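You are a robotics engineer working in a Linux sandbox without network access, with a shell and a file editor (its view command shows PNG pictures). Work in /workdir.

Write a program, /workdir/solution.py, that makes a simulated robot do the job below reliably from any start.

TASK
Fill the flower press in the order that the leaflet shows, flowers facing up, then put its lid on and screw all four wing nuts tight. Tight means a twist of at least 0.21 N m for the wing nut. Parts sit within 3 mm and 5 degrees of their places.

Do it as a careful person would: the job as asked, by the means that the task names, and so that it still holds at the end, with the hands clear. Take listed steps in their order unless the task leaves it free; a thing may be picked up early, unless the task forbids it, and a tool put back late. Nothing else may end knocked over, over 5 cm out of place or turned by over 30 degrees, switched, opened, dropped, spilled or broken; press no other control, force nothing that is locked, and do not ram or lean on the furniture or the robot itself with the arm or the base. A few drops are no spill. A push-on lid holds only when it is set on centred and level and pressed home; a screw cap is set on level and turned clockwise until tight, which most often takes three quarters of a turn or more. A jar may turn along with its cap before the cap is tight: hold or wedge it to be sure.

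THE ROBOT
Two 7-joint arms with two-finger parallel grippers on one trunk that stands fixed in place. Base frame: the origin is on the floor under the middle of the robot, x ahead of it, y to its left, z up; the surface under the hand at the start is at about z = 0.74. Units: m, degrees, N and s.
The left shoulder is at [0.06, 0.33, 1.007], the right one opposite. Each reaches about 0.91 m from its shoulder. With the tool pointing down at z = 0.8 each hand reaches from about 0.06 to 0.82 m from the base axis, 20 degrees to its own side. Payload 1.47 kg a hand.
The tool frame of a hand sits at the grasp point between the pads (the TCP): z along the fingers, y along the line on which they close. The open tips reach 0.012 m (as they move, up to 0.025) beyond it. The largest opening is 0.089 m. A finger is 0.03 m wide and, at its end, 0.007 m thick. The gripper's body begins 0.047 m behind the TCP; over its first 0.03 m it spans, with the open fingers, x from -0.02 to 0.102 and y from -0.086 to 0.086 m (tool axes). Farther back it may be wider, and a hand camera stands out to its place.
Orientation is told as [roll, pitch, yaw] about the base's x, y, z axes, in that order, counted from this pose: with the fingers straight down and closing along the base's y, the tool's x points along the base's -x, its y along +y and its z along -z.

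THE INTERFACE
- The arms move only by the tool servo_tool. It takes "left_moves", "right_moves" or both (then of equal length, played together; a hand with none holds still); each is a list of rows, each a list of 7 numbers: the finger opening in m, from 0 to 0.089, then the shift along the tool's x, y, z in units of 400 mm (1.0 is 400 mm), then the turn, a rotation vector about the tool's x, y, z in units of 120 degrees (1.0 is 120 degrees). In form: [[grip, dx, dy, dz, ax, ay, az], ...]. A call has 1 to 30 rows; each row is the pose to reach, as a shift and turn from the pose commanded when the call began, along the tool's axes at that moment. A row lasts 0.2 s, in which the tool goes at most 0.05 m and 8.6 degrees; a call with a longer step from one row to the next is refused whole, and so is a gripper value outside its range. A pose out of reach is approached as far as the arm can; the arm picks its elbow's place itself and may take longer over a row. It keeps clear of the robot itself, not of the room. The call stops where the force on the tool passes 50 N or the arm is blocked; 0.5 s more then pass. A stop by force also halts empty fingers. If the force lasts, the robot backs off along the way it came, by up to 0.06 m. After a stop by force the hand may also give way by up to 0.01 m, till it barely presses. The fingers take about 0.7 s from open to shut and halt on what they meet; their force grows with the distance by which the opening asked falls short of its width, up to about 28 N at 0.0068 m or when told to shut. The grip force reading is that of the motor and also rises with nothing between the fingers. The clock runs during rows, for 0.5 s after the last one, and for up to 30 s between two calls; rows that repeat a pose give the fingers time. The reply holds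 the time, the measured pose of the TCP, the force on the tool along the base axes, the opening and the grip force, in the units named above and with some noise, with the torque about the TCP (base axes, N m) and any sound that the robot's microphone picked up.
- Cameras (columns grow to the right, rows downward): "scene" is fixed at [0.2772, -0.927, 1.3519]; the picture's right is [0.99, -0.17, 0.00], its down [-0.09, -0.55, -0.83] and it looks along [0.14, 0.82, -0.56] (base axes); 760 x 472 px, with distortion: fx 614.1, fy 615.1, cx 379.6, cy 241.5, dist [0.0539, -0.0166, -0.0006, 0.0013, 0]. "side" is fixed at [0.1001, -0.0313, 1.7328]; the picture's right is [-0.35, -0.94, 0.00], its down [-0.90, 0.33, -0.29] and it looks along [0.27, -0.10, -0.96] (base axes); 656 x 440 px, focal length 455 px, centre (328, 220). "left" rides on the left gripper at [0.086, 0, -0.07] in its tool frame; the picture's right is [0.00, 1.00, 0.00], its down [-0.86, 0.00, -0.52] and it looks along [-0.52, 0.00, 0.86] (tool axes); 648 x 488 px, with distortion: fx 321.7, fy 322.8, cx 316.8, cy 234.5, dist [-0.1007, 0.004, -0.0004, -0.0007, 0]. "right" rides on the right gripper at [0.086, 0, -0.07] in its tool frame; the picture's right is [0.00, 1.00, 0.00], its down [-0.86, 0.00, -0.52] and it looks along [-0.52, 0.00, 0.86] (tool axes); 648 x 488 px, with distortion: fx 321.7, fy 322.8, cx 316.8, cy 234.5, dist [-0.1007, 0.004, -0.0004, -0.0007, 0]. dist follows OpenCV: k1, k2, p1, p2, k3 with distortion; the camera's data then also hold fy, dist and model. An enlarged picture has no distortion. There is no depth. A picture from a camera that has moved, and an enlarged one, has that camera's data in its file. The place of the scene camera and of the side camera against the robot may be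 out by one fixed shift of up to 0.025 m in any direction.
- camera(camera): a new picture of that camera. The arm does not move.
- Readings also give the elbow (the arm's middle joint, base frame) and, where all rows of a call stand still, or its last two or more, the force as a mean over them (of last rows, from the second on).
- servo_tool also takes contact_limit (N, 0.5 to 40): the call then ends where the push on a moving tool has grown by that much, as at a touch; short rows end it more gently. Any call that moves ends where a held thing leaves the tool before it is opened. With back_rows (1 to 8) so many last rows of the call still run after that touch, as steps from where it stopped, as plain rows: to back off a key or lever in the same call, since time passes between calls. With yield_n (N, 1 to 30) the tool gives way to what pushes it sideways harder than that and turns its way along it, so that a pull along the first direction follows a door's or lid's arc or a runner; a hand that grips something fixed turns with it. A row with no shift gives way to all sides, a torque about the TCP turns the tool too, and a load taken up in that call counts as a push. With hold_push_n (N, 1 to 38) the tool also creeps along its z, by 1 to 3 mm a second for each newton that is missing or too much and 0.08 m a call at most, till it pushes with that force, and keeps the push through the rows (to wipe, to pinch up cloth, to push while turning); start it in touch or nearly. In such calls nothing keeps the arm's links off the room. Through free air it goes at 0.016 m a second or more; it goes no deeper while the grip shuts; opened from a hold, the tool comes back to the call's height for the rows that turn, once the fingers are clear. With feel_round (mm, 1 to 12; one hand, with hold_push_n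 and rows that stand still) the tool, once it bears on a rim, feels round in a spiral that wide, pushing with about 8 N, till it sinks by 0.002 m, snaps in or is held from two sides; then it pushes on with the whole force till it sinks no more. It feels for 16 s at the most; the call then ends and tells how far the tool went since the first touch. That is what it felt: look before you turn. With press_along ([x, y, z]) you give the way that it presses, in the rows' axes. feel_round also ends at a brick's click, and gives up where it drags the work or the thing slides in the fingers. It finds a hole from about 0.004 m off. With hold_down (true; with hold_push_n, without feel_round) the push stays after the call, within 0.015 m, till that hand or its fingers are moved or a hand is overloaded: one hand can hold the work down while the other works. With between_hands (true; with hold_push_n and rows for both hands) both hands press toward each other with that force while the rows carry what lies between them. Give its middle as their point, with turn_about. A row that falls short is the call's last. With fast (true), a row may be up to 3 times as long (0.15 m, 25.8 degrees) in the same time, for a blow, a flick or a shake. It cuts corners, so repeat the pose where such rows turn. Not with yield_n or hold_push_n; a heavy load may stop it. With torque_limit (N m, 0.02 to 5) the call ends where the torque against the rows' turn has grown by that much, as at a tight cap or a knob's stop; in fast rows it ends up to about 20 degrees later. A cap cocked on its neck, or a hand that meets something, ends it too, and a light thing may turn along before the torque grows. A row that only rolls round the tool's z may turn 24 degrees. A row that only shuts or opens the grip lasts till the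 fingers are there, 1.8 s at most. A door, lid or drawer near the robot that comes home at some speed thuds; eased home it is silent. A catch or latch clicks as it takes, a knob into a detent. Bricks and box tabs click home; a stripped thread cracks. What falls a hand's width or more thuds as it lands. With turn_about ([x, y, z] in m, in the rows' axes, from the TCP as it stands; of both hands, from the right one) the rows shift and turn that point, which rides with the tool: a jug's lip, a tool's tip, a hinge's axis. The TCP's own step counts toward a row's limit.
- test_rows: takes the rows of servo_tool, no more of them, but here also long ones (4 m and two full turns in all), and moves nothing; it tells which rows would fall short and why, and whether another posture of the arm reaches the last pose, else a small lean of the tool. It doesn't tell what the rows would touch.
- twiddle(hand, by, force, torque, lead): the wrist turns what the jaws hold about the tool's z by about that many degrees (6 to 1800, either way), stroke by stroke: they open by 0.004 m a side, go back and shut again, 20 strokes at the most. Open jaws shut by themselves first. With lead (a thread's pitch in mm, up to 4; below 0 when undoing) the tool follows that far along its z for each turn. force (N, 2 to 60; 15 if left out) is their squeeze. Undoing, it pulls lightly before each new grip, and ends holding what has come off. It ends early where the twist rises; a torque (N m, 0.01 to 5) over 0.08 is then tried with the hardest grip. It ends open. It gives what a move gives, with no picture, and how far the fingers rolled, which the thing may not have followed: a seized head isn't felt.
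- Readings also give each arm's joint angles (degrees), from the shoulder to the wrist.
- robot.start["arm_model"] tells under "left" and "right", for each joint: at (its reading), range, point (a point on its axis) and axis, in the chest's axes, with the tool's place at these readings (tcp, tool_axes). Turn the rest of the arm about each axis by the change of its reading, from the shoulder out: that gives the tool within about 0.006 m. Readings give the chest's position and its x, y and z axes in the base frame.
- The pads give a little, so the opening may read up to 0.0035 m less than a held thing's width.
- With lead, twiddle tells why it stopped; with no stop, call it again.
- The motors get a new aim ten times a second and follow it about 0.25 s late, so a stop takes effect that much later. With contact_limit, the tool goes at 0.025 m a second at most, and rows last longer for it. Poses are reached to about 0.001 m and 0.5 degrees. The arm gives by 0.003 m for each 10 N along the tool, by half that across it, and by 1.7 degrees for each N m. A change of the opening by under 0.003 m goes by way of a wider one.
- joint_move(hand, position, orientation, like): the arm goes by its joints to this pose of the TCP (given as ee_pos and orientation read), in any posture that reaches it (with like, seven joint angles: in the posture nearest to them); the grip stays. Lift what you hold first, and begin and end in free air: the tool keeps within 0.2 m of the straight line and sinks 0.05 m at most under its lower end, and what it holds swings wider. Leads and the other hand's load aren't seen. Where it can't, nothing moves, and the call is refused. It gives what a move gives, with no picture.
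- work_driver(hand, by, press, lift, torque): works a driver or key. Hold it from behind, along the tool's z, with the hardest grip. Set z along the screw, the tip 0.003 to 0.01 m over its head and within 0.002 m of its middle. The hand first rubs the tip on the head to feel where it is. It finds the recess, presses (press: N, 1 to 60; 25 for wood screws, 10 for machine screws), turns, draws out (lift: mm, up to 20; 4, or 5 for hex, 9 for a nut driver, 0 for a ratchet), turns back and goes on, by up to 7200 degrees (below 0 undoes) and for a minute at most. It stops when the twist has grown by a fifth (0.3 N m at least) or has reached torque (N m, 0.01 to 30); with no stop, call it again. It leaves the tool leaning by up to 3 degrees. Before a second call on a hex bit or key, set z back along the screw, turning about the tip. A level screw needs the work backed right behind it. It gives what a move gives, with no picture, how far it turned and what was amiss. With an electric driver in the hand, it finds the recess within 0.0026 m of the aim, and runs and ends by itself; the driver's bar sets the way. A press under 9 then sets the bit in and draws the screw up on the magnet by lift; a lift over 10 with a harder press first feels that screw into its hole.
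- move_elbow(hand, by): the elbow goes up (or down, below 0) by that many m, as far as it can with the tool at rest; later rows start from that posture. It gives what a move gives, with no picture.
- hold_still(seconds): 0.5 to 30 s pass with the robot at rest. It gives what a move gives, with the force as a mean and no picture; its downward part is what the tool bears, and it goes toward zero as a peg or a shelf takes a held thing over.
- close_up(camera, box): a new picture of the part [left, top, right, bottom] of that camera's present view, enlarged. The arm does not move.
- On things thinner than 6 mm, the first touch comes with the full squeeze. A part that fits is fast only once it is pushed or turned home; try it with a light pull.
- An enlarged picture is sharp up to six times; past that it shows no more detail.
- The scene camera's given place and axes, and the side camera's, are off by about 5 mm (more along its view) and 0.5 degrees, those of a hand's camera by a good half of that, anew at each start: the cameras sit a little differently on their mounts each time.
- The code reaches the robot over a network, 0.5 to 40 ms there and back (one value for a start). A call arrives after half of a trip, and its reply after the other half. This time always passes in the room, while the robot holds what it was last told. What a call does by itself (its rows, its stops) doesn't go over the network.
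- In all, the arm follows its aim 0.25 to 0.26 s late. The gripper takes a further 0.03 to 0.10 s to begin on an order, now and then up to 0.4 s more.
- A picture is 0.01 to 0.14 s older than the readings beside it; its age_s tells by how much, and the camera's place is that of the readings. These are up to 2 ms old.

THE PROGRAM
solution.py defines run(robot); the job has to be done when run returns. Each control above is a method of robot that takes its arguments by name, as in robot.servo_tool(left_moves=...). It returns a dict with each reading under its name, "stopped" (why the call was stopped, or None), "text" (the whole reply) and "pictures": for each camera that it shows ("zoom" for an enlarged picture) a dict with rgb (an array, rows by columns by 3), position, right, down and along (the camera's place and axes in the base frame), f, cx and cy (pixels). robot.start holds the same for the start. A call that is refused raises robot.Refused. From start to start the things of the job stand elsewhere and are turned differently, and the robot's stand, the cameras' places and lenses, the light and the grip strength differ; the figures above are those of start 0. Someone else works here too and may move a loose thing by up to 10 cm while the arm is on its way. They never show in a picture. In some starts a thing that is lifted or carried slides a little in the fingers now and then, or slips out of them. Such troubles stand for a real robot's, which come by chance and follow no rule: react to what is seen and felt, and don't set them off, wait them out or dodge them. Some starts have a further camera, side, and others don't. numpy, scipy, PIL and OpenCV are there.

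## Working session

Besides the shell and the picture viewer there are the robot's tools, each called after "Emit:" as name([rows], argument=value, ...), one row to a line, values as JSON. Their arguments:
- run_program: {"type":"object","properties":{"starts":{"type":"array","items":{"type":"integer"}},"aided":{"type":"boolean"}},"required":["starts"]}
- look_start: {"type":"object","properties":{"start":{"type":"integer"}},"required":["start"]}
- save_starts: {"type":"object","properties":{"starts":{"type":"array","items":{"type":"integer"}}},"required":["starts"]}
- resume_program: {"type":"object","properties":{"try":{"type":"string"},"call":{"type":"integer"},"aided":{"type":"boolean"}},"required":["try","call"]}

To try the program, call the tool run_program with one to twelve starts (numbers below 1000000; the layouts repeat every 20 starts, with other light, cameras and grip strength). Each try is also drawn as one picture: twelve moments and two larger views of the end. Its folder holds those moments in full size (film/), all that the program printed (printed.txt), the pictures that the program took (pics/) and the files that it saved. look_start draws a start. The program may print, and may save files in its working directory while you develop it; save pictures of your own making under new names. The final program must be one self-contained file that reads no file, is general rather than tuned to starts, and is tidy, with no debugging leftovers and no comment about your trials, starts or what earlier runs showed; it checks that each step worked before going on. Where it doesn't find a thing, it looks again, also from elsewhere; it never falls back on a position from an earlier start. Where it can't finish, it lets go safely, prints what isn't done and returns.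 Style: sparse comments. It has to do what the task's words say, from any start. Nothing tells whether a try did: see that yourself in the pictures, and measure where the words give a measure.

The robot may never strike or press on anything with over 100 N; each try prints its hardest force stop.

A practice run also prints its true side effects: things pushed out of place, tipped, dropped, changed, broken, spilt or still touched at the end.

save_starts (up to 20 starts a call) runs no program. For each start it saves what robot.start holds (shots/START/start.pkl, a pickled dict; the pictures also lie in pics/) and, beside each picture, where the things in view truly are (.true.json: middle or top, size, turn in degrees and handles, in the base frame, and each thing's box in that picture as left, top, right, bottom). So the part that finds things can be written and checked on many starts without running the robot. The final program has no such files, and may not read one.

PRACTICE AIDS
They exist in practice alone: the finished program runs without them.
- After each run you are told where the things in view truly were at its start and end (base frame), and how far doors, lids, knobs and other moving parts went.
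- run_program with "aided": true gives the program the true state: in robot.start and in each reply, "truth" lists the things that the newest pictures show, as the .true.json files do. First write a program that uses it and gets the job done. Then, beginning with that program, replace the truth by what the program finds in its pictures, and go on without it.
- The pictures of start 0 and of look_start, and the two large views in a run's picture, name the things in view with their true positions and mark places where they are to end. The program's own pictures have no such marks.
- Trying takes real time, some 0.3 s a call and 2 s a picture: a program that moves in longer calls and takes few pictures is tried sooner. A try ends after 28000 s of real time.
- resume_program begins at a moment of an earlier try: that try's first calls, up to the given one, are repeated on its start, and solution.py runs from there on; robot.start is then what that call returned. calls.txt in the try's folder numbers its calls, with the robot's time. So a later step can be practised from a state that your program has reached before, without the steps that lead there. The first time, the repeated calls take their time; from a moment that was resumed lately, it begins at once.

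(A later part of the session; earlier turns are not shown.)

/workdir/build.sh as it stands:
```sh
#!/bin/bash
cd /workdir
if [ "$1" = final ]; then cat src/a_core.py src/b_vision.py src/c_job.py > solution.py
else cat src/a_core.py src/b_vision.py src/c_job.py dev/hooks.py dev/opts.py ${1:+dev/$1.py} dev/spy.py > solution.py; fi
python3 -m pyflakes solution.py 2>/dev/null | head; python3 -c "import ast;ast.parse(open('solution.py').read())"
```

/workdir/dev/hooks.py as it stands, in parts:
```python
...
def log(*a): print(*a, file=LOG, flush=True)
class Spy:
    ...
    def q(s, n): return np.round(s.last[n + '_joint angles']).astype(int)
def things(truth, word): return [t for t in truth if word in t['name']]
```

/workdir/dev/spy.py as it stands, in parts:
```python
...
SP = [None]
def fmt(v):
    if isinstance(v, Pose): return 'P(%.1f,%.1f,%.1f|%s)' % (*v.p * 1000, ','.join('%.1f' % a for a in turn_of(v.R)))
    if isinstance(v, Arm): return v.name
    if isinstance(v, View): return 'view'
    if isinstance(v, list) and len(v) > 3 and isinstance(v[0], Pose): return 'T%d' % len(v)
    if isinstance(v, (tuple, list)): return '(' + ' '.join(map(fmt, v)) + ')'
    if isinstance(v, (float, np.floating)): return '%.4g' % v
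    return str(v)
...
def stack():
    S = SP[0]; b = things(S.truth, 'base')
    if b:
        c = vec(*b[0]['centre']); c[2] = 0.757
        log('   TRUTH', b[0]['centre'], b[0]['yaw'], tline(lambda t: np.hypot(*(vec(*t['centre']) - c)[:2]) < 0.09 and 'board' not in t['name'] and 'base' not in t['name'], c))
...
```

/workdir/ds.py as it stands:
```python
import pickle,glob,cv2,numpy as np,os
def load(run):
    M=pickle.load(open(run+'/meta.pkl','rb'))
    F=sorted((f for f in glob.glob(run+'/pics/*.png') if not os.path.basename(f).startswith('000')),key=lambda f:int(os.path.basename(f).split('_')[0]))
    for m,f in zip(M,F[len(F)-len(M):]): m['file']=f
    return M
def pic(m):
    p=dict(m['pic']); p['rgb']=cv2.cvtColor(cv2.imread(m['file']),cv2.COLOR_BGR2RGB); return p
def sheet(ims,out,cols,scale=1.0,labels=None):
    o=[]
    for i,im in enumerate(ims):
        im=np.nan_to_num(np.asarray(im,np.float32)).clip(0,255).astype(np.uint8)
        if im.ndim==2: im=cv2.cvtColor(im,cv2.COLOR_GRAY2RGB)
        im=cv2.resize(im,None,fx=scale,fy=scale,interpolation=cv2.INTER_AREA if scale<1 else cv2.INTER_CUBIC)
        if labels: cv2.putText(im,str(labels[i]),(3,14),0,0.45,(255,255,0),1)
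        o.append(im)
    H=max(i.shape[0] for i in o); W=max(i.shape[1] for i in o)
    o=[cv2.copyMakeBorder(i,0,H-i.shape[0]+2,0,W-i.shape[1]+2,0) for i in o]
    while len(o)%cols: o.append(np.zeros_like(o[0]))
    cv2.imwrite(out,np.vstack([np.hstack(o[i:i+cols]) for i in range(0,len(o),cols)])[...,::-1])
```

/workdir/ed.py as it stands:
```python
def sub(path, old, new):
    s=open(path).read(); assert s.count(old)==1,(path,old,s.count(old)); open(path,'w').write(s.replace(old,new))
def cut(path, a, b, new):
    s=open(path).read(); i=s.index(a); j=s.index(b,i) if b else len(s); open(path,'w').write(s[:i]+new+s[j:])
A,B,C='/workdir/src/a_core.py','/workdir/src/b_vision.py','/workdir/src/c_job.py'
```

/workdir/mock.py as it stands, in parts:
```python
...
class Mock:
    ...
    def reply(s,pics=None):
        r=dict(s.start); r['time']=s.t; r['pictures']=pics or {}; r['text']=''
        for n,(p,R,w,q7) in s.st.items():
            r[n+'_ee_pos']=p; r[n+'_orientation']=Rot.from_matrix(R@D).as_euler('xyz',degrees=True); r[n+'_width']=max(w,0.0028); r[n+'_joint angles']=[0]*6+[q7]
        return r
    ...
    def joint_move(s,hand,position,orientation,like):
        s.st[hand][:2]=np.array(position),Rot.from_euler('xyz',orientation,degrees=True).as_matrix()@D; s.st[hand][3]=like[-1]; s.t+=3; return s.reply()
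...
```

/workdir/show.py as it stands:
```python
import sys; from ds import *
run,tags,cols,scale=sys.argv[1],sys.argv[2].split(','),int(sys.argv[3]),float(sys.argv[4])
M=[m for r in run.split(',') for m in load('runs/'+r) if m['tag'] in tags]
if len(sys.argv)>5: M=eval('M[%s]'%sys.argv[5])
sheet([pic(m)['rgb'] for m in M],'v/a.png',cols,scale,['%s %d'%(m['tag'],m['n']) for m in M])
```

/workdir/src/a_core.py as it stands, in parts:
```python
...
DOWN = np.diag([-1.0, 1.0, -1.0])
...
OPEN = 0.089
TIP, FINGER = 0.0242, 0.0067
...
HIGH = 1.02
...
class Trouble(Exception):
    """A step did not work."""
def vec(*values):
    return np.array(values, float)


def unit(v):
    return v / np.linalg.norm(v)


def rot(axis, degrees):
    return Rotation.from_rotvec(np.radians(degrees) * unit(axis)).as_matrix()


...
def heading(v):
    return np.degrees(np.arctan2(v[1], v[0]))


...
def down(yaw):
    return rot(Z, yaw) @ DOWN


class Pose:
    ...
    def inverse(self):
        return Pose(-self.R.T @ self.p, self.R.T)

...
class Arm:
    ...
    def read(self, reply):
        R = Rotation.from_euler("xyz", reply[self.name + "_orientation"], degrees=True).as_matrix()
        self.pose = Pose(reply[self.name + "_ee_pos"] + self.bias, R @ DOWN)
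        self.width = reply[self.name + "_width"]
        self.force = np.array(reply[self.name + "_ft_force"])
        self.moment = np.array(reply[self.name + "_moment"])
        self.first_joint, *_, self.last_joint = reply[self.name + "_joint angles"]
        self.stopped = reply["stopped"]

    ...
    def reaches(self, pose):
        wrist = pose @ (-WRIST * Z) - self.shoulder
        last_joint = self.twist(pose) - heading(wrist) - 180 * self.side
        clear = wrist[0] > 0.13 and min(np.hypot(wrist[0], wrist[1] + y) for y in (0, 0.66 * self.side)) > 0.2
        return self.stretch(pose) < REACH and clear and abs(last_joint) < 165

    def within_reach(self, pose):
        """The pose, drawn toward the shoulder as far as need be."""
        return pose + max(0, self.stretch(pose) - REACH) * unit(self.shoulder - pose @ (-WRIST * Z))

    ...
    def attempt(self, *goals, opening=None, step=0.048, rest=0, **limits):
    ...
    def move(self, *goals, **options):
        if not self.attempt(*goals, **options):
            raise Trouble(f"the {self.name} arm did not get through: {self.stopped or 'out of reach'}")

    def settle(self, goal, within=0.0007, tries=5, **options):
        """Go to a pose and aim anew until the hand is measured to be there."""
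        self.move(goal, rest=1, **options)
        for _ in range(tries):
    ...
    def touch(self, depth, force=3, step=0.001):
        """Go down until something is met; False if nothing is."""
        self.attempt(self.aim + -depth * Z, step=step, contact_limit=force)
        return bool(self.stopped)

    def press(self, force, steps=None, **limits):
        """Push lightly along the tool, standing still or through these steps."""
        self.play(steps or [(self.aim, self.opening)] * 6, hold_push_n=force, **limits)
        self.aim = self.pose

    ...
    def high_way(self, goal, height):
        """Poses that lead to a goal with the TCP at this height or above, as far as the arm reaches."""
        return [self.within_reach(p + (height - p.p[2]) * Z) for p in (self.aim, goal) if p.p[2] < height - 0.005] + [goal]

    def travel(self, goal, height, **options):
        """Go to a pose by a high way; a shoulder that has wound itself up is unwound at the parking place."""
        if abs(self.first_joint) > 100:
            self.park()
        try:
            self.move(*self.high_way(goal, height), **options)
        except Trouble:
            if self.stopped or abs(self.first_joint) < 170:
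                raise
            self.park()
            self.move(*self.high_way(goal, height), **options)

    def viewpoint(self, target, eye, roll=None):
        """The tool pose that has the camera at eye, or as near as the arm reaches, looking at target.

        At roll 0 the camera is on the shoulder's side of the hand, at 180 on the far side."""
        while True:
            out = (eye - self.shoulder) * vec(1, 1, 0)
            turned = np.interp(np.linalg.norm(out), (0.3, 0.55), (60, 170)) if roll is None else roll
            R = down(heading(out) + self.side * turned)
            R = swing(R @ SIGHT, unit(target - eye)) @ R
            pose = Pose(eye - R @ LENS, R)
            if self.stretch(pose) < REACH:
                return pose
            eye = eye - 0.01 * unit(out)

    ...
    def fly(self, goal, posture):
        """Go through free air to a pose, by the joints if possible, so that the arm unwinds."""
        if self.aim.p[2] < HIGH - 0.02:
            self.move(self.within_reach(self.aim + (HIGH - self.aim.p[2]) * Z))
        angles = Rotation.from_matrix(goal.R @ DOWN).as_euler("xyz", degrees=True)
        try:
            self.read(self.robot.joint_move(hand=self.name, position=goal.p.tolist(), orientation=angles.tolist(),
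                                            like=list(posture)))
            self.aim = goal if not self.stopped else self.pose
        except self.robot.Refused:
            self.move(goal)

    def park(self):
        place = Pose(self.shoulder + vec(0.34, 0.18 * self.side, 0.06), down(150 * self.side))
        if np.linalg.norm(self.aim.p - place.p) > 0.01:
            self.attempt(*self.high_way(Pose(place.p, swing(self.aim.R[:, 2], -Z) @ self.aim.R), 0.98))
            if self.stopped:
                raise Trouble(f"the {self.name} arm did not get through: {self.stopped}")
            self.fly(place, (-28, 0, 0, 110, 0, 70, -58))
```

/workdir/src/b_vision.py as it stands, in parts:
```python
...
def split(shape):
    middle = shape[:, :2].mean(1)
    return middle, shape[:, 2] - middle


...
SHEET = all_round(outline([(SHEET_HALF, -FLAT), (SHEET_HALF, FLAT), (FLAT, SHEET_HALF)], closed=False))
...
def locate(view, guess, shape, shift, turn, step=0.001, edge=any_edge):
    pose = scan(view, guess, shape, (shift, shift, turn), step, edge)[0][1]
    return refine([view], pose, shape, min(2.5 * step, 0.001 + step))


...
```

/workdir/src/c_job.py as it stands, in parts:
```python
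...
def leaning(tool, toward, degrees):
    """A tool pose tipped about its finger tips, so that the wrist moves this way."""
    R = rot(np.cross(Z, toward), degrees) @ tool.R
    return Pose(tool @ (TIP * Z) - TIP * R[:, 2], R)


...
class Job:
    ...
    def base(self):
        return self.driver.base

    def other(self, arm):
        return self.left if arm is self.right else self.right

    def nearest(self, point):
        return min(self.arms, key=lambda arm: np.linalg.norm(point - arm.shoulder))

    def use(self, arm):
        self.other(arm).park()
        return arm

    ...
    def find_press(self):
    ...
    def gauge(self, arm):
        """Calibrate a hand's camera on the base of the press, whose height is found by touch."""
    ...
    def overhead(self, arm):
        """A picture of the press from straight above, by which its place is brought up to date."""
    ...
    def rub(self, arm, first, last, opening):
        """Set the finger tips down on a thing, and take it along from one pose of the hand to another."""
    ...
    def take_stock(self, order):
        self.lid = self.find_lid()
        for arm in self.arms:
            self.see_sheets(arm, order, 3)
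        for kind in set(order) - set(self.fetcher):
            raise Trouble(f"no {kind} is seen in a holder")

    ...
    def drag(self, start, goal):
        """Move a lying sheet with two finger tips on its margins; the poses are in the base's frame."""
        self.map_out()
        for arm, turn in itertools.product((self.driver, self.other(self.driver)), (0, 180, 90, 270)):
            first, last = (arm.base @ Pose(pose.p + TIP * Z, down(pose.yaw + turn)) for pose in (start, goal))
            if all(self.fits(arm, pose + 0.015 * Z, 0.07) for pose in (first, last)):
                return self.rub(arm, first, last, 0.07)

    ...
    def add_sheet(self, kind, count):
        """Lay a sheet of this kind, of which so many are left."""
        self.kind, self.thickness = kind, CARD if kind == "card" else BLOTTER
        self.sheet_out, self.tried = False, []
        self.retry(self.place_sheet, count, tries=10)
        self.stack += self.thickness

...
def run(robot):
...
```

```bash
cd /workdir && python3 - <<'E'
from ed import *
sub(A,'''        self.first_joint, *_, self.last_joint = reply[self.name + "_joint angles"]
''','''        joints = reply[self.name + "_joint angles"]
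        self.last_joint, self.wound = joints[6], abs(joints[0]) > 90 or abs(joints[4]) > 135 or joints[5] < 0
''')
sub(A,'''        if not self.attempt(*goals, **options):
            raise Trouble(f"the {self.name} arm did not get through: {self.stopped or 'out of reach'}")
''','''        if not self.attempt(*goals, **options):
            raise self.failure()

    def failure(self):
        return Trouble(f"the {self.name} arm did not get through: {self.stopped or 'out of reach'}")
''')
cut(A,'    def travel(self','    def viewpoint','''    def travel(self, goal, height, **options):
        """Go to a pose by a high way; an arm that has wound itself up is unwound at the parking place."""
        if self.wound:
            self.park()
        if not self.attempt(*self.high_way(goal, height), **options):
            if self.stopped:
                raise self.failure()
            self.park()
            self.move(*self.high_way(goal, height), **options)

''')
sub(A,'''            self.move(self.within_reach(self.aim + (HIGH - self.aim.p[2]) * Z))
''','''            self.attempt(self.within_reach(self.aim + (HIGH - self.aim.p[2]) * Z))
            if self.stopped or self.pose.p[2] < 0.9:
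                raise self.failure()
''')
sub(A,'''                raise Trouble(f"the {self.name} arm did not get through: {self.stopped}")''','''                raise self.failure()''')
sub(A,"if np.linalg.norm(self.aim.p - place.p) > 0.01:","if self.wound or np.linalg.norm(self.aim.p - place.p) > 0.01:")
E
cat > dev/stress.py <<'E'
def jm(s, goal, like):
    angles = Rotation.from_matrix(goal.R @ DOWN).as_euler("xyz", degrees=True)
    try: s.read(s.robot.joint_move(hand=s.name, position=goal.p.tolist(), orientation=angles.tolist(), like=[float(v) for v in like])); s.aim = goal if not s.stopped else s.pose; return True
    except s.robot.Refused: return False
def fly2(s, goal, posture):
    if s.aim.p[2] < HIGH - 0.02:
        s.attempt(s.within_reach(s.aim + (HIGH - s.aim.p[2]) * Z))
        if s.stopped or s.pose.p[2] < 0.9: raise s.failure()
    S = SP[0]; q = S.q(s.name); w = s.wound; d = np.linalg.norm(s.pose.p - goal.p)
    if jm(s, goal, posture):
        if w: log('UNW direct', s.name, q, '%.2f' % d, S.q(s.name))
        return
    pole = goal + vec(0.1, 0, 0)
    if jm(s, pole, posture): log('UNW pole', s.name, q, '%.2f' % d, S.q(s.name), jm(s, goal, posture)); return
    half = Pose((s.pose.p + goal.p) / 2, s.pose.R)
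    ok = jm(s, Pose(goal.p, s.pose.R), (*posture[:6], q[6]))
    if ok and jm(s, goal, posture): log('UNW sameR', s.name, q, '%.2f' % d, S.q(s.name)); return
    ok2 = jm(s, goal, (S.q(s.name) + np.array(posture)) / 2); q2 = S.q(s.name)
    if ok2 and jm(s, goal, posture): log('UNW half', s.name, q, '%.2f' % d, q2, S.q(s.name)); return
    s.read(s.robot.move_elbow(hand=s.name, by=0.3)); s.aim = s.pose; q3 = S.q(s.name)
    if jm(s, goal, posture): log('UNW elbow', s.name, q, '%.2f' % d, q3, S.q(s.name)); return
    log('UNW NONE', s.name, q, '%.2f' % d, ok, ok2, q3); s.move(goal)
Arm.fly = fly2
def MAIN(robot):
    job = Job(robot); rng = np.random.default_rng(int(abs(sum(robot.start['left_ee_pos']) * 1e4)))
    for a in job.arms: a.park()
    n = bad = 0
    while SP[0].last['time'] < 700:
        b = vec(rng.choice([.43, .48, .53, .58, .63]), rng.choice([-.235, -.185, -.135, -.085, -.035]), .757)
        spot = b + vec(rng.uniform(-.18, .13), rng.uniform(-.36, .36), 0); mode = rng.random(); P = []
        if mode < .7:
            arm = job.right if job.right.reaches(Pose(spot + 0.08 * Z, down(180))) else job.nearest(spot)
            roomy = unit((arm.shoulder + vec(0.42, -0.08 * arm.side, 0) - spot) * (1, 1, 0))
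            P = [arm.viewpoint(spot, spot + 0.26 * Z), arm.viewpoint(spot, spot + 0.22 * Z + 0.14 * rot(Z, rng.choice([0, 60, -60])) @ roomy)]
            t = Pose(spot * (1, 1, 0) + .905 * Z, down(rng.uniform(0, 360))); t = leaning(t, rng.normal(size=3), rng.choice([0, 0, 0, 20, 50]))
            P += [t] * bool(arm.reaches(t))
            if arm is job.right: P += [Pose(b + vec(*rng.choice([-.053, .053], 2), .15), down(heading(b - arm.shoulder) - 45)), arm.viewpoint(b, b + .27 * Z)]
        else:
            arm = job.nearest(spot) if rng.random() < .6 else job.arms[rng.integers(2)]
            if spot[1] * arm.side < -.3: continue
            P = [arm.viewpoint(spot, spot + e) for e in ((-0.02, 0, 0.42), (-0.14, 0, 0.41), (0, 0, 0.3), (-0.15, 0.08 * arm.side, 0.26), (-0.08, -0.15 * arm.side, 0.26))]
        for k, p in enumerate(P):
            n += 1
            try: job.use(arm).travel(p + max(0, .905 - p.p[2]) * Z, 0.93)
            except Trouble as e: bad += 1; log('FAIL', arm.name, 'mode %.1f' % mode, k, fmt(p), SP[0].q(arm.name), str(e)[-30:])
    log('STRESS', n, bad)
E
./build.sh stress && python3 - <<'E'
import subprocess;print(subprocess.run('cd /workdir; timeout 100 python3 mock.py 0; tail -3 /tmp/mock/log.txt',shell=True,capture_output=True,text=True))
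E
```

```text
CompletedProcess(args='cd /workdir; timeout 100 python3 mock.py 0; tail -3 /tmp/mock/log.txt', returncode=0, stdout='     fly left t676 [  0   0   0   0   0   0 -58] err 0.0\nSTRESS 230 0\nEND t709 real 5 calls 264\n', stderr='')
```

```bash
cd /workdir && cat >> dev/stress.py <<'E'
_stress = MAIN
def MAIN(robot):
    c = things(robot.truth, 'base')[0]['centre']
    if (round(c[0], 2), round(c[1], 3)) not in ((.48, -.185), (.53, -.135)): return _stress(robot)
    job = Job(robot); job.find_press()
    for arm in job.driver, job.other(job.driver): job.gauge(arm)
    order = ['card', 'pansy', 'card', 'fern', 'card', 'marigold']; job.take_stock(order); arm = job.right
    def yaw():
        view = job.overhead(arm); sheet, _ = locate(view, arm.base @ Pose(job.stack * Z), SHEET, 0.006, 14, 0.0005); stack(); return arm.base.inverse() @ sheet
    for k in range(3):
        job.add_sheet(order[k], order[k:].count(order[k]))
        if k == 0: continue
        for opening, force, deg, turn in (.089, 3, 6, 0), (.089, 8, 6, 0), (.089, 1.2, 6, 0), (.089, 3, 25, 0), (.089, 3, 6, 90), (.07, 3, 25, 0):
            a = yaw(); d = -np.sign(a.yaw) * deg; first = arm.base @ Pose(a.p + TIP * Z, down(180 + turn - d / 2))
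            arm.travel(first + 0.035 * Z, 0.93, opening=opening); arm.touch(0.05, 2, 0.003)
            arm.press(force, [(Pose(arm.aim.p, rot(Z, j * d) @ arm.aim.R), opening) for j in np.linspace(-0.1, 1.05, 30).clip(0, 1)])
            arm.move(arm.aim + 0.1 * Z); b = yaw()
            log('TWIST', order[k], opening, force, deg, turn, 'yaw %.1f -> %.1f' % (a.yaw, b.yaw), np.round((b.p - a.p)[:2] * 1000, 1))
E
./build.sh stress
```

```text
(no output)
```

Emit:
run_program(starts=[180,181,183,185,188], aided=true)

```text
start 180: the program ran to its end; ended at 688 s after 289 calls; force stops 0; side effects: none; picture: runs/030_start180/film.png
truly, at the start (base frame, m): corrugated card middle [0.36, 0.14, 0.808], turned -90.0 degrees; pansy blotter middle [0.514, -0.36, 0.808], turned -90.0 degrees; corrugated card middle [0.435, 0.14, 0.808], turned -90.0 degrees; fern blotter middle [0.439, -0.5, 0.808], turned -90.0 degrees; corrugated card middle [0.51, 0.14, 0.808], turned -90.0 degrees; marigold blotter middle [0.364, -0.375, 0.808], turned -90.0 degrees; flower press lid middle [0.5, -0.017, 0.76], turned -90.0 degrees; wing nut middle [0.484, -0.317, 0.756], turned 111.0 degrees; wing nut middle [0.605, -0.035, 0.756], turned -135.0 degrees; wing nut middle [0.356, 0.052, 0.756], turned -106.0 degrees; wing nut middle [0.419, -0.291, 0.756], turned 136.0 degrees; flower press base middle [0.48, -0.185, 0.768], turned -90.0 degrees; flower press drawing board middle [0.47, -0.185, 0.75], turned -90.0 degrees; flower press leaflet middle [0.771, -0.114, 0.873], turned -92.0 degrees
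truly, at the end (base frame, m): corrugated card middle [0.479, -0.185, 0.763], turned -88.0 degrees; pansy blotter middle [0.48, -0.185, 0.761], turned -88.0 degrees; corrugated card middle [0.435, 0.142, 0.808], turned -90.0 degrees; fern blotter middle [0.44, -0.5, 0.808], turned -90.0 degrees; corrugated card middle [0.481, -0.187, 0.758], turned -88.0 degrees; marigold blotter middle [0.365, -0.375, 0.808], turned -90.0 degrees; flower press lid middle [0.5, -0.017, 0.76], turned -90.0 degrees; wing nut middle [0.484, -0.317, 0.756], turned 111.0 degrees; wing nut middle [0.605, -0.035, 0.756], turned -135.0 degrees; wing nut middle [0.356, 0.052, 0.756], turned -105.0 degrees; wing nut middle [0.419, -0.291, 0.756], turned 136.0 degrees; flower press base middle [0.481, -0.185, 0.768], turned -90.0 degrees; flower press drawing board middle [0.47, -0.185, 0.75], turned -90.0 degrees; flower press leaflet middle [0.771, -0.114, 0.873], turned -92.0 degrees

start 181: the program ran to its end; ended at 706 s after 256 calls; force stops 0; side effects: none; picture: runs/030_start181/film.png
truly, at the start (base frame, m): corrugated card middle [0.51, 0.24, 0.808], turned -90.0 degrees; pansy blotter middle [0.664, -0.26, 0.808], turned -90.0 degrees; corrugated card middle [0.585, 0.24, 0.808], turned -90.0 degrees; fern blotter middle [0.589, -0.4, 0.808], turned -90.0 degrees; corrugated card middle [0.66, 0.24, 0.808], turned -90.0 degrees; marigold blotter middle [0.514, -0.275, 0.808], turned -90.0 degrees; flower press lid middle [0.65, 0.083, 0.76], turned -90.0 degrees; wing nut middle [0.54, 0.308, 0.756], turned -47.0 degrees; wing nut middle [0.759, 0.092, 0.756], turned -174.0 degrees; wing nut middle [0.731, -0.151, 0.756], turned 39.0 degrees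; wing nut middle [0.515, 0.035, 0.756], turned -75.0 degrees; flower press base middle [0.63, -0.085, 0.768], turned -90.0 degrees; flower press drawing board middle [0.62, -0.085, 0.75], turned -90.0 degrees
truly, at the end (base frame, m): corrugated card middle [0.51, 0.24, 0.808], turned -90.0 degrees; pansy blotter middle [0.664, -0.26, 0.808], turned -90.0 degrees; corrugated card middle [0.585, 0.24, 0.808], turned -90.0 degrees; fern blotter middle [0.589, -0.4, 0.808], turned -90.0 degrees; corrugated card middle [0.66, 0.24, 0.808], turned -90.0 degrees; marigold blotter middle [0.514, -0.275, 0.808], turned -90.0 degrees; flower press lid middle [0.65, 0.083, 0.76], turned -90.0 degrees; wing nut middle [0.54, 0.308, 0.756], turned -47.0 degrees; wing nut middle [0.759, 0.092, 0.756], turned -174.0 degrees; wing nut middle [0.731, -0.151, 0.756], turned 39.0 degrees; wing nut middle [0.515, 0.035, 0.756], turned -75.0 degrees; flower press base middle [0.63, -0.085, 0.768], turned -90.0 degrees; flower press drawing board middle [0.62, -0.085, 0.75], turned -90.0 degrees; flower press leaflet middle [0.921, -0.109, 0.873], turned -93.0 degrees

start 183: the program ran to its end; ended at 705 s after 250 calls; force stops 0; side effects: none; picture: runs/030_start183/film.png
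truly, at the start (base frame, m): corrugated card middle [0.46, 0.09, 0.808], turned -90.0 degrees; pansy blotter middle [0.614, -0.41, 0.808], turned -90.0 degrees; corrugated card middle [0.535, 0.09, 0.808], turned -90.0 degrees; fern blotter middle [0.539, -0.55, 0.808], turned -90.0 degrees; corrugated card middle [0.61, 0.09, 0.808], turned -90.0 degrees; marigold blotter middle [0.464, -0.425, 0.808], turned -90.0 degrees; flower press lid middle [0.6, -0.067, 0.76], turned -90.0 degrees; wing nut middle [0.641, 0.084, 0.756], turned -68.0 degrees; wing nut middle [0.674, -0.386, 0.756], turned -91.0 degrees; wing nut middle [0.484, -0.312, 0.756], turned -54.0 degrees; wing nut middle [0.683, -0.231, 0.756], turned 164.0 degrees; flower press base middle [0.58, -0.235, 0.768], turned -90.0 degrees; flower press drawing board middle [0.57, -0.235, 0.75], turned -90.0 degrees; flower press leaflet middle [0.86, -0.294, 0.873], turned -87.0 degrees
truly, at the end (base frame, m): corrugated card middle [0.46, 0.09, 0.808], turned -90.0 degrees; pansy blotter middle [0.614, -0.41, 0.808], turned -90.0 degrees; corrugated card middle [0.535, 0.09, 0.808], turned -90.0 degrees; fern blotter middle [0.539, -0.55, 0.808], turned -90.0 degrees; corrugated card middle [0.61, 0.09, 0.808], turned -90.0 degrees; marigold blotter middle [0.464, -0.425, 0.808], turned -90.0 degrees; flower press lid middle [0.6, -0.067, 0.76], turned -90.0 degrees; wing nut middle [0.641, 0.084, 0.756], turned -68.0 degrees; wing nut middle [0.674, -0.386, 0.756], turned -91.0 degrees; wing nut middle [0.484, -0.312, 0.756], turned -54.0 degrees; wing nut middle [0.683, -0.231, 0.756], turned 164.0 degrees; flower press base middle [0.58, -0.235, 0.768], turned -90.0 degrees; flower press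 drawing board middle [0.57, -0.235, 0.75], turned -90.0 degrees; flower press leaflet middle [0.86, -0.294, 0.873], turned -87.0 degrees

start 185: the program ran to its end; ended at 711 s after 272 calls; force stops 0; side effects: none; picture: runs/030_start185/film.png
truly, at the start (base frame, m): corrugated card middle [0.31, 0.19, 0.808], turned -90.0 degrees; pansy blotter middle [0.465, -0.31, 0.808], turned -90.0 degrees; corrugated card middle [0.385, 0.19, 0.808], turned -90.0 degrees; fern blotter middle [0.39, -0.45, 0.808], turned -90.0 degrees; corrugated card middle [0.46, 0.19, 0.808], turned -90.0 degrees; marigold blotter middle [0.315, -0.325, 0.808], turned -90.0 degrees; flower press lid middle [0.422, 0.032, 0.76], turned 160.0 degrees; wing nut middle [0.249, -0.15, 0.748], turned -48.0 degrees; wing nut middle [0.412, -0.272, 0.756], turned 135.0 degrees; wing nut middle [0.533, -0.324, 0.756], turned 76.0 degrees; wing nut middle [0.437, -0.521, 0.756], turned 6.0 degrees; flower press base middle [0.43, -0.135, 0.768], turned -90.0 degrees; flower press drawing board middle [0.42, -0.135, 0.75], turned -90.0 degrees; flower press leaflet middle [0.727, -0.174, 0.873], turned -92.0 degrees
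truly, at the end (base frame, m): corrugated card middle [0.31, 0.19, 0.808], turned -90.0 degrees; pansy blotter middle [0.465, -0.31, 0.808], turned -90.0 degrees; corrugated card middle [0.385, 0.19, 0.808], turned -90.0 degrees; fern blotter middle [0.39, -0.45, 0.808], turned -90.0 degrees; corrugated card middle [0.46, 0.19, 0.808], turned -90.0 degrees; marigold blotter middle [0.315, -0.325, 0.808], turned -90.0 degrees; flower press lid middle [0.422, 0.032, 0.76], turned 160.0 degrees; wing nut middle [0.249, -0.15, 0.748], turned -48.0 degrees; wing nut middle [0.412, -0.272, 0.756], turned 135.0 degrees; wing nut middle [0.533, -0.324, 0.756], turned 76.0 degrees; wing nut middle [0.437, -0.521, 0.756], turned 6.0 degrees; flower press base middle [0.43, -0.135, 0.768], turned -90.0 degrees; flower press drawing board middle [0.42, -0.135, 0.75], turned -90.0 degrees; flower press leaflet middle [0.753, -0.177, 0.873], turned -87.0 degrees

start 188: the program ran to its end; ended at 714 s after 243 calls; force stops 0; side effects: none; picture: runs/030_start188/film.png
truly, at the start (base frame, m): corrugated card middle [0.36, 0.19, 0.808], turned -90.0 degrees; pansy blotter middle [0.514, -0.31, 0.808], turned -90.0 degrees; corrugated card middle [0.435, 0.19, 0.808], turned -90.0 degrees; fern blotter middle [0.439, -0.45, 0.808], turned -90.0 degrees; corrugated card middle [0.51, 0.19, 0.808], turned -90.0 degrees; marigold blotter middle [0.364, -0.325, 0.808], turned -90.0 degrees; flower press lid middle [0.5, 0.033, 0.76], turned -90.0 degrees; wing nut middle [0.365, -0.01, 0.756], turned 85.0 degrees; wing nut middle [0.298, 0.085, 0.745], turned 101.0 degrees; wing nut middle [0.566, -0.272, 0.756], turned -139.0 degrees; wing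 nut middle [0.473, -0.52, 0.756], turned -65.0 degrees; flower press base middle [0.48, -0.135, 0.768], turned -90.0 degrees; flower press drawing board middle [0.47, -0.135, 0.75], turned -90.0 degrees; flower press leaflet middle [0.77, -0.085, 0.873], turned -95.0 degrees
truly, at the end (base frame, m): corrugated card middle [0.36, 0.19, 0.808], turned -90.0 degrees; pansy blotter middle [0.514, -0.31, 0.808], turned -90.0 degrees; corrugated card middle [0.435, 0.19, 0.808], turned -90.0 degrees; fern blotter middle [0.439, -0.45, 0.808], turned -90.0 degrees; corrugated card middle [0.51, 0.19, 0.808], turned -90.0 degrees; marigold blotter middle [0.364, -0.325, 0.808], turned -90.0 degrees; flower press lid middle [0.5, 0.033, 0.76], turned -90.0 degrees; wing nut middle [0.365, -0.01, 0.756], turned 85.0 degrees; wing nut middle [0.298, 0.085, 0.745], turned 101.0 degrees; wing nut middle [0.566, -0.272, 0.756], turned -139.0 degrees; wing nut middle [0.473, -0.52, 0.756], turned -65.0 degrees; flower press base middle [0.48, -0.135, 0.768], turned -90.0 degrees; flower press drawing board middle [0.47, -0.135, 0.75], turned -90.0 degrees; flower press leaflet middle [0.77, -0.085, 0.873], turned -95.0 degrees
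```

```bash
cd /workdir; grep -h "TWIST" runs/030_start180/log.txt; grep -h "STRESS\|FAIL" runs/030_*/log.txt | cut -c1-170; grep -h UNW runs/030_*/log.txt | awk '{print $2}' | sort | uniq -c; grep -h UNW runs/030_*/log.txt | grep -v direct | cut -c1-150 | head -20; grep -h "out of reach, app" runs/030_*/log.txt | sed 's/.*\[.\(\w*\) hand.*(row [0-9]*: /\1 /; s/(1 is.*//; s/; short.*//' | sort | uniq -c
```

```text
TWIST pansy 0.089 3 6 0 yaw -1.3 -> -0.0 [-0.2  0.2]
TWIST pansy 0.089 8 6 0 yaw -0.1 -> 0.4 [0.2 0.2]
TWIST pansy 0.089 1.2 6 0 yaw 0.4 -> -1.6 [0.3 0.2]
TWIST pansy 0.089 3 25 0 yaw -1.6 -> 3.0 [-0.8 -0.9]
TWIST pansy 0.089 3 6 90 yaw 3.0 -> 1.6 [-0.1  0. ]
TWIST pansy 0.07 3 25 0 yaw 1.6 -> 0.5 [-0.2 -0.1]
TWIST card 0.089 3 6 0 yaw 0.8 -> -4.0 [-0.3 -0.4]
TWIST card 0.089 8 6 0 yaw -4.0 -> -0.3 [ 0.2 -0.1]
TWIST card 0.089 1.2 6 0 yaw -0.3 -> 1.5 [-0.8  0.2]
TWIST card 0.089 3 25 0 yaw 1.5 -> -5.8 [-0.3 -0.2]
TWIST card 0.089 3 6 90 yaw -5.8 -> -0.7 [-0.4 -0.3]
TWIST card 0.07 3 25 0 yaw -0.7 -> 1.3 [0.3 0.2]
STRESS 168 0
STRESS 193 0
STRESS 178 0
STRESS 185 0
     25 direct
```

```bash
cd /workdir && python3 - <<'E'
from ed import *
sub(C,"pose + 0.015 * Z, 0.07) for pose","pose + 0.015 * Z, OPEN) for pose")
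sub(C,"self.rub(arm, first, last, 0.07)","self.rub(arm, first, last, OPEN)")
E
sed -n '1,/DROP lid/p' runs/029_start171/log.txt | grep -E "OFF|TROUBLE in (carry|scoop|see_in|put_in|hand_over|lay_sheet|pluck)|scoop_sheet \(|hand_over|see_in_hand|lay_sheet|add_sheet" | sed 's/ q \[.*//' | cut -c1-150 | sed -n '4,26p'
```

```text
#93 t202 add_sheet (card 3) -> None
OFF P(3.0,0.0,0.0|0.0,0.0,0.0)
TROUBLE in carry_sheet the right arm did not get through: stopped in row 12 (right hand): the held thing left the tool; the commanded pose is now the 
   #138 t299 scoop_sheet (P(-13.3,-16.3,20.9|-8.6,13.3,75.7) (P(0.0,0.0,0.0|0.0,180.0,0.0))) -> (left P(-20.0,0.0,72.2|0.0,127.3,-127.3))
TROUBLE in put_in the left arm did not get through: out of reach
#191 t432 add_sheet (pansy 1) -> None
OFF P(0.0,0.0,0.0|0.0,0.0,0.0)
TROUBLE in carry_sheet the left arm did not get through: stopped in row 10 (left hand): the force on the tool changed by as much as was asked; the com
   #235 t532 scoop_sheet (P(-86.6,252.2,46.1|-5.4,-52.9,72.8) T8) -> (left P(-20.0,0.0,72.2|69.3,69.3,-69.3))
   #238 t541 see_in_hand (left P(-20.0,0.0,72.2|-90.0,-0.0,-0.0)) -> P(-22.0,-0.0,69.8|-90.0,0.3,0.3)
   #247 t556 lay_sheet (left P(-22.0,-0.0,69.8|-90.0,0.3,0.3)) -> True
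#251 t566 add_sheet (card 2) -> None
OFF P(0.0,0.0,0.0|0.0,0.0,0.0)
   #264 t602 see_in_hand (right P(17.0,0.0,68.5|88.8,17.4,-17.4)) -> P(18.2,0.0,68.5|88.8,17.4,-17.4)
   #272 t615 lay_sheet (right P(18.2,0.0,68.5|88.8,17.4,-17.4)) -> True
#277 t626 add_sheet (fern 1) -> None
OFF P(0.0,0.0,0.0|0.0,0.0,0.0)
TROUBLE in see_in_hand the sheet is not seen in the hand
TROUBLE in put_in the sheet is not seen in the hand
   #329 t761 scoop_sheet (P(-64.9,12.9,21.5|-9.7,-24.7,93.5) T8) -> (right P(0.0,0.0,72.2|-69.3,69.3,69.3))
   #332 t773 see_in_hand (right P(0.0,0.0,72.2|90.0,-0.0,0.0)) -> P(-1.5,0.0,76.8|90.0,-0.8,0.8)
   #340 t786 lay_sheet (right P(-1.5,0.0,76.8|90.0,-0.8,0.8)) -> True
#344 t796 add_sheet (card 1) -> None
```

```bash
cd /workdir && sed -n '/#138 t299 scoop_sheet/,/#191 t432 add_sheet/p' runs/029_start171/log.txt | sed 's/hand out of reach, approached as far as the arm can//; s/(1 is at the shoulder)//; s/the .* arm did not get through//' | grep -v "fly\|place_sheet"| cut -c1-200 | head -14; echo ...; sed -n '/#277 t626 add_sheet/,/#329 t761/p' runs/029_start171/log.txt | grep -v "fly\|place_sheet" | cut -c1-190;  sed -n '/#191 t432 add_sheet/,/#235 t532/p' runs/029_start171/log.txt | grep -v "fly\|place_sheet" | cut -c1-190; python3 show.py 029_start171 see_in_hand 4 0.5 '2:'
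```

```text
   #138 t299 scoop_sheet (P(-13.3,-16.3,20.9|-8.6,13.3,75.7) (P(0.0,0.0,0.0|0.0,180.0,0.0))) -> (left P(-20.0,0.0,72.2|0.0,127.3,-127.3))
  #138 t299 retrieve_sheet ((P(0.0,0.0,0.0|0.0,0.0,0.0))) -> (left P(-20.0,0.0,72.2|-90.0,-0.0,-0.0))
  #139 t303  ['left : row 16 (row 16: the arm is stretched; short by 0.004 m and 3.0 degrees)']
TROUBLE in put_in : out of reach q [-156  -67  148   29  -89  -71  161] [-27 -18  -1 119   0  79 -58]
  #142 t314 stopped in row 8 (left hand): the force on the tool changed  
 #145 t318 let_go () -> None
  #154 t338 see_sheets (right (pansy) 1) -> ()
  #169 t369 retrieve_sheet ((P(0.0,0.0,0.0|0.0,0.0,0.0))) -> None
   #173 t380 overhead (right) -> view
   TRUTH [0.63, -0.135, 0.768] -90.0 pans 1,0,4 y95 t0 | card 0,-2,1 y-91 t0
  #175 t387 stopped in row 15 (right hand): the force on the tool change 
     press z 781.3 -> 781.1 xy [ 0.631  -0.1329] F [-0.1  0.4  1.3] [0.7 0.  3.2] M [0.   0.01 0.09]
    #177 t395 rub (right P(631.7,-134.3,786.7|179.8,8.4,0.0) P(630.5,-134.1,786.7|180.0,0.2,0.0) 0.07) -> None
   #177 t395 drag (P(1.2,-0.1,5.0|0.0,0.0,5.2) P(0.0,0.0,5.0|0.0,0.0,0.0)) -> None
...
#277 t626 add_sheet (fern 1) -> None
OFF P(0.0,0.0,0.0|0.0,0.0,0.0)
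  #279 t632 see_sheets (left (card) 1) -> (P(586.1,190.1,808.1|0.1,-90.0,0.1))
   #279 t632 sheet_grip (left P(586.1,190.1,808.1|0.1,-90.0,0.1)) -> P(585.9,262.0,811.4|75.3,-75.0,65.4)
  #284 t643 pluck_sheet (left P(586.1,190.1,808.1|0.1,-90.0,0.1)) -> P(7.8,-0.0,72.7|-89.8,6.3,6.3)
  #286 t651 carry_sheet (left P(7.8,-0.0,72.7|-89.8,6.3,6.3)) -> None
TROUBLE in see_in_hand the sheet is not seen in the hand q [  8  48  16  81  65  61 -27] [ -16   51   11   51   36  102 -138]
TROUBLE in put_in the sheet is not seen in the hand q [  8  48  16  81  65  61 -27] [ -16   51   11   51   36  102 -138]
  #294 t677 stopped in row 16 (left hand): the force on the tool changed 
 #297 t681 let_go () -> None
  #305 t698 see_sheets (left (card) 1) -> ()
     settle 2 [-0.1  0.3 -0.2] [ 30  67  38  64 -76 113  80] F [-1.1  0.1 -0.1]
   #329 t761 scoop_sheet (P(-64.9,12.9,21.5|-9.7,-24.7,93.5) T8) -> (right P(0.0,0.0,72.2|-69.3,69.3,69.3))
#191 t432 add_sheet (pansy 1) -> None
OFF P(0.0,0.0,0.0|0.0,0.0,0.0)
  #200 t450 see_sheets (left (card) 2) -> (P(509.4,190.6,808.1|1.0,-90.0,1.0))
   #200 t450 sheet_grip (left P(509.4,190.6,808.1|1.0,-90.0,1.0)) -> P(507.8,262.6,811.4|76.1,-74.5,66.2)
  #205 t462 pluck_sheet (left P(509.4,190.6,808.1|1.0,-90.0,1.0)) -> P(6.6,0.0,71.6|-89.8,6.3,6.3)
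  #206 t467 stopped in row 10 (left hand): the force on the tool changed 
TROUBLE in carry_sheet the left arm did not get through: stopped in row 10 (left hand): the force on the tool changed by as much as was asked; the commanded pose now lies on the row's line, 
  #207 t468 stopped in row 2 (left hand): the force on the tool changed  
 #210 t471 let_go () -> None
  #216 t482 see_sheets (left (card) 2) -> ()
     settle 1 [ 0.7  0.3 -0.3] [-21  13  21 132  66  48  93] F [-0.7  0.1  0.6]
   #235 t532 scoop_sheet (P(-86.6,252.2,46.1|-5.4,-52.9,72.8) T8) -> (left P(-20.0,0.0,72.2|69.3,69.3,-69.3))
```

View /workdir/v/a.png

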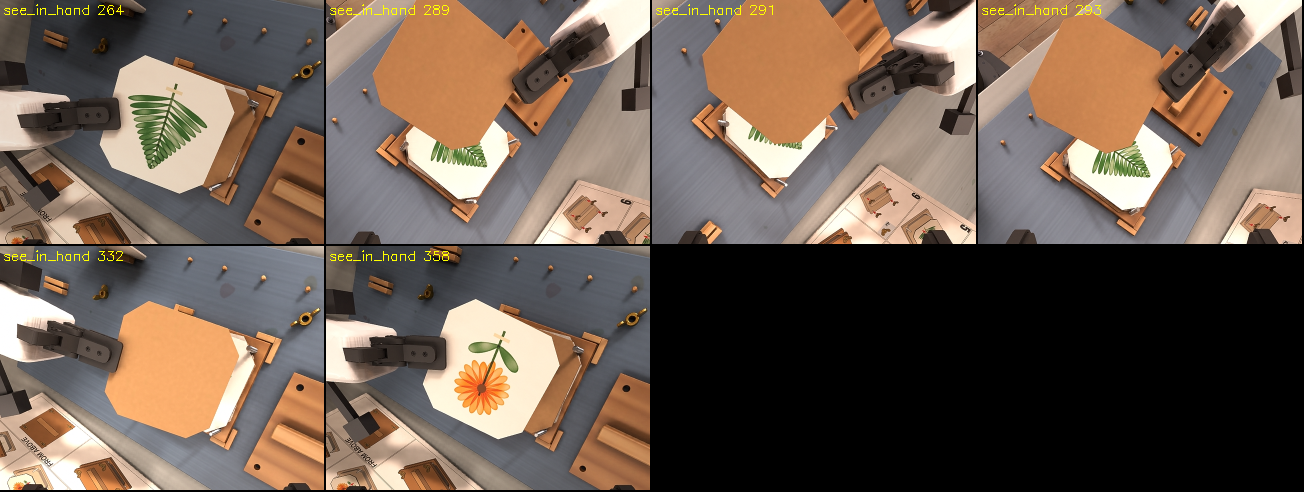

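```bash
cd /workdir && cat tv.py | head -30; grep -h "see_sheets (left (card) [23])" runs/02[5-9]_*/log.txt | python3 -c "
import sys,re,collections
c=collections.Counter((re.search(r'card\) (\d)',l)[1],l.split('->')[1].count('P(')) for l in sys.stdin); print(c)"; python3 - <<'E'
import pickle
M=pickle.load(open('/workdir/runs/029_start171/meta.pkl','rb'))
print([(k,m['n']) for k,m in enumerate([m for m in M if m['tag']=='see_sheets'])])
E
python3 show.py 029_start171 see_sheets 4 0.6 '7:11'
```

```text
import sys,time,glob; sys.path.insert(0,'/workdir')
from ds import *
src=open('/workdir/src/a_core.py').read()+open('/workdir/src/b_vision.py').read()
exec(compile(src,'src','exec'))
np.set_printoptions(precision=2,suppress=True,linewidth=200)
RUNS=['/workdir/runs/013_start8']+['/workdir/runs/014_start%d'%s for s in (1,4,5,6,7,12,15,18,19)]
def truth(M):
    T={}
    for m in M:
        for t in m['reply']['truth']: T[(t['name'],tuple(t['centre']))]=t
    return list(T.values())
def base_of(M):
    C=np.array([t for t in truth(M) if 'base' in t['name']][0]['centre']); C[2]=0.757; return C
def draw(V,shape,col=(255,0,255),im=None):
    im=V.rgb.copy() if im is None else im
    for a,b in V.project(shape[:,:2]): cv2.line(im,tuple(int(v*16) for v in a),tuple(int(v*16) for v in b),col,1,cv2.LINE_8,4)
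    return im
CAL=pickle.load(open('/workdir/cal.pkl','rb')) if os.path.exists('/workdir/cal.pkl') else {}
def view(r,m): return View(pic(m),Pose(*CAL[r,m['cam']]))
C2=pickle.load(open('/workdir/cal2.pkl','rb')) if os.path.exists('/workdir/cal2.pkl') else {}
def view(r,m): c=C2[r,m['cam']]; return View(pic(m),Pose(*c[:2]),c[2])
def basep(r,cam='right'): return Pose(*C2[r,cam][3:])
Counter({('3', 3): 27, ('2', 2): 26, ('2', 1): 21, ('3', 2): 12, ('2', 0): 10, ('3', 1): 1, ('3', 0): 1})
[(0, 56), (1, 60), (2, 62), (3, 64), (4, 66), (5, 68), (6, 70), (7, 95), (8, 107), (9, 109), (10, 111), (11, 150), (12, 152), (13, 154), (14, 196), (15, 198), (16, 200), (17, 212), (18, 214), (19, 216), (20, 253), (21, 279), (22, 301), (23, 303), (24, 305), (25, 348)]
```

View /workdir/v/a.png

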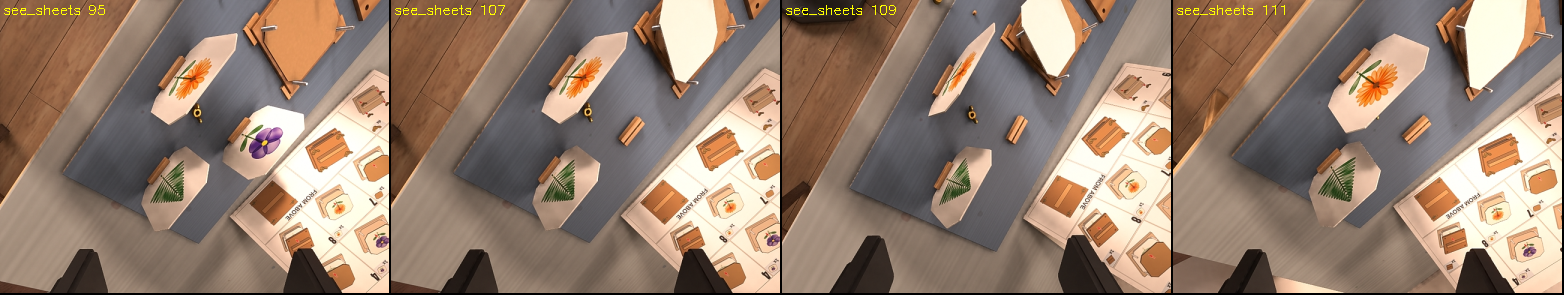

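```bash
cd /workdir && python3 show.py 029_start171 see_sheets 3 0.6 '14:17'; cat mkcal.py | head -20; python3 - <<'E'
import glob,re,pickle
for d in sorted(glob.glob('/workdir/runs/02[5-9]_*')):
    L=open(d+'/log.txt').read(); M={m['n']:m for m in pickle.load(open(d+'/meta.pkl','rb'))}
    for n,arm,kinds,cnt,res in re.findall(r'#(\d+) t\d+ see_sheets \((\w+) \((\w+)\) (\d)\) -> (.*)',L):
        m=M[int(n)]; T=[t for t in m['reply']['truth'] if t['tilt']>85 and t['tilt']<95 and abs(t['centre'][2]-.808)<.004 and kinds in t['name']]
        if len(T)!=res.count('P('): print(d[-12:],n,kinds,cnt,res.count('P('),[(t['centre'],t['tilt'],t['yaw']) for t in T])
E
```

```text
from tv import *
C2=pickle.load(open('cal2.pkl','rb')) if os.path.exists('cal2.pkl') else {}
for r in RUNS+sorted(glob.glob('/workdir/runs/01[78]_*'))+['/workdir/runs/'+a for a in sys.argv[1:]]:
    if (r,'right') in C2: continue
    M=load(r)
    for cam in ('right','left'):
        V=[View(pic(m)) for m in M if m['tag'] in('gauge','cal') and m['cam']==cam][:4]
        try: C=base_of(M[:12])
        except Exception: C=find_base(View(pic([m for m in M if m['tag']=='find_press'][-1]))).p*(1,1,0)+(0,0,.757)
        mount,base=calibrate(V,Pose(C),0.2); C2[r,cam]=(mount.p,mount.R,colour_balance(V,base),base.p,base.R)
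pickle.dump(C2,open('cal2.pkl','wb'))
027_start130 161 card 2 0 [([0.464, 0.11, 0.808], 90, -86.0)]
027_start130 207 card 2 0 [([0.464, 0.11, 0.808], 90, -86.0)]
027_start130 298 card 2 0 [([0.464, 0.11, 0.808], 90, -86.0)]
027_start130 344 card 2 0 [([0.464, 0.11, 0.808], 90, -86.0)]
027_start130 384 card 2 0 [([0.464, 0.11, 0.808], 90, -86.0)]
027_start130 461 card 2 0 [([0.464, 0.11, 0.808], 90, -86.0)]
027_start130 534 card 2 0 [([0.464, 0.11, 0.808], 90, -86.0)]
027_start130 625 card 2 0 [([0.464, 0.11, 0.808], 90, -86.0)]
027_start130 690 card 2 0 [([0.464, 0.11, 0.808], 90, -86.0)]
028_start155 76 card 3 1 [([0.41, 0.29, 0.808], 90, -90.0), ([0.485, 0.29, 0.808], 90, -90.0), ([0.56, 0.29, 0.808], 90, -90.0)]
028_start155 93 card 3 0 [([0.487, 0.289, 0.808], 87, -90.0), ([0.56, 0.29, 0.808], 90, -90.0)]
028_start155 162 card 2 1 [([0.485, 0.289, 0.808], 90, -90.0), ([0.56, 0.29, 0.808], 90, -90.0)]
029_start171 70 card 3 2 [([0.51, 0.19, 0.808], 90, -90.0), ([0.585, 0.19, 0.808], 90, -90.0), ([0.66, 0.19, 0.808], 90, -90.0)]
029_start171 200 card 2 1 [([0.509, 0.19, 0.808], 90, -90.0), ([0.584, 0.19, 0.808], 90, -90.0)]
029_start171 216 card 2 0 [([0.586, 0.19, 0.808], 87, -90.0)]
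```

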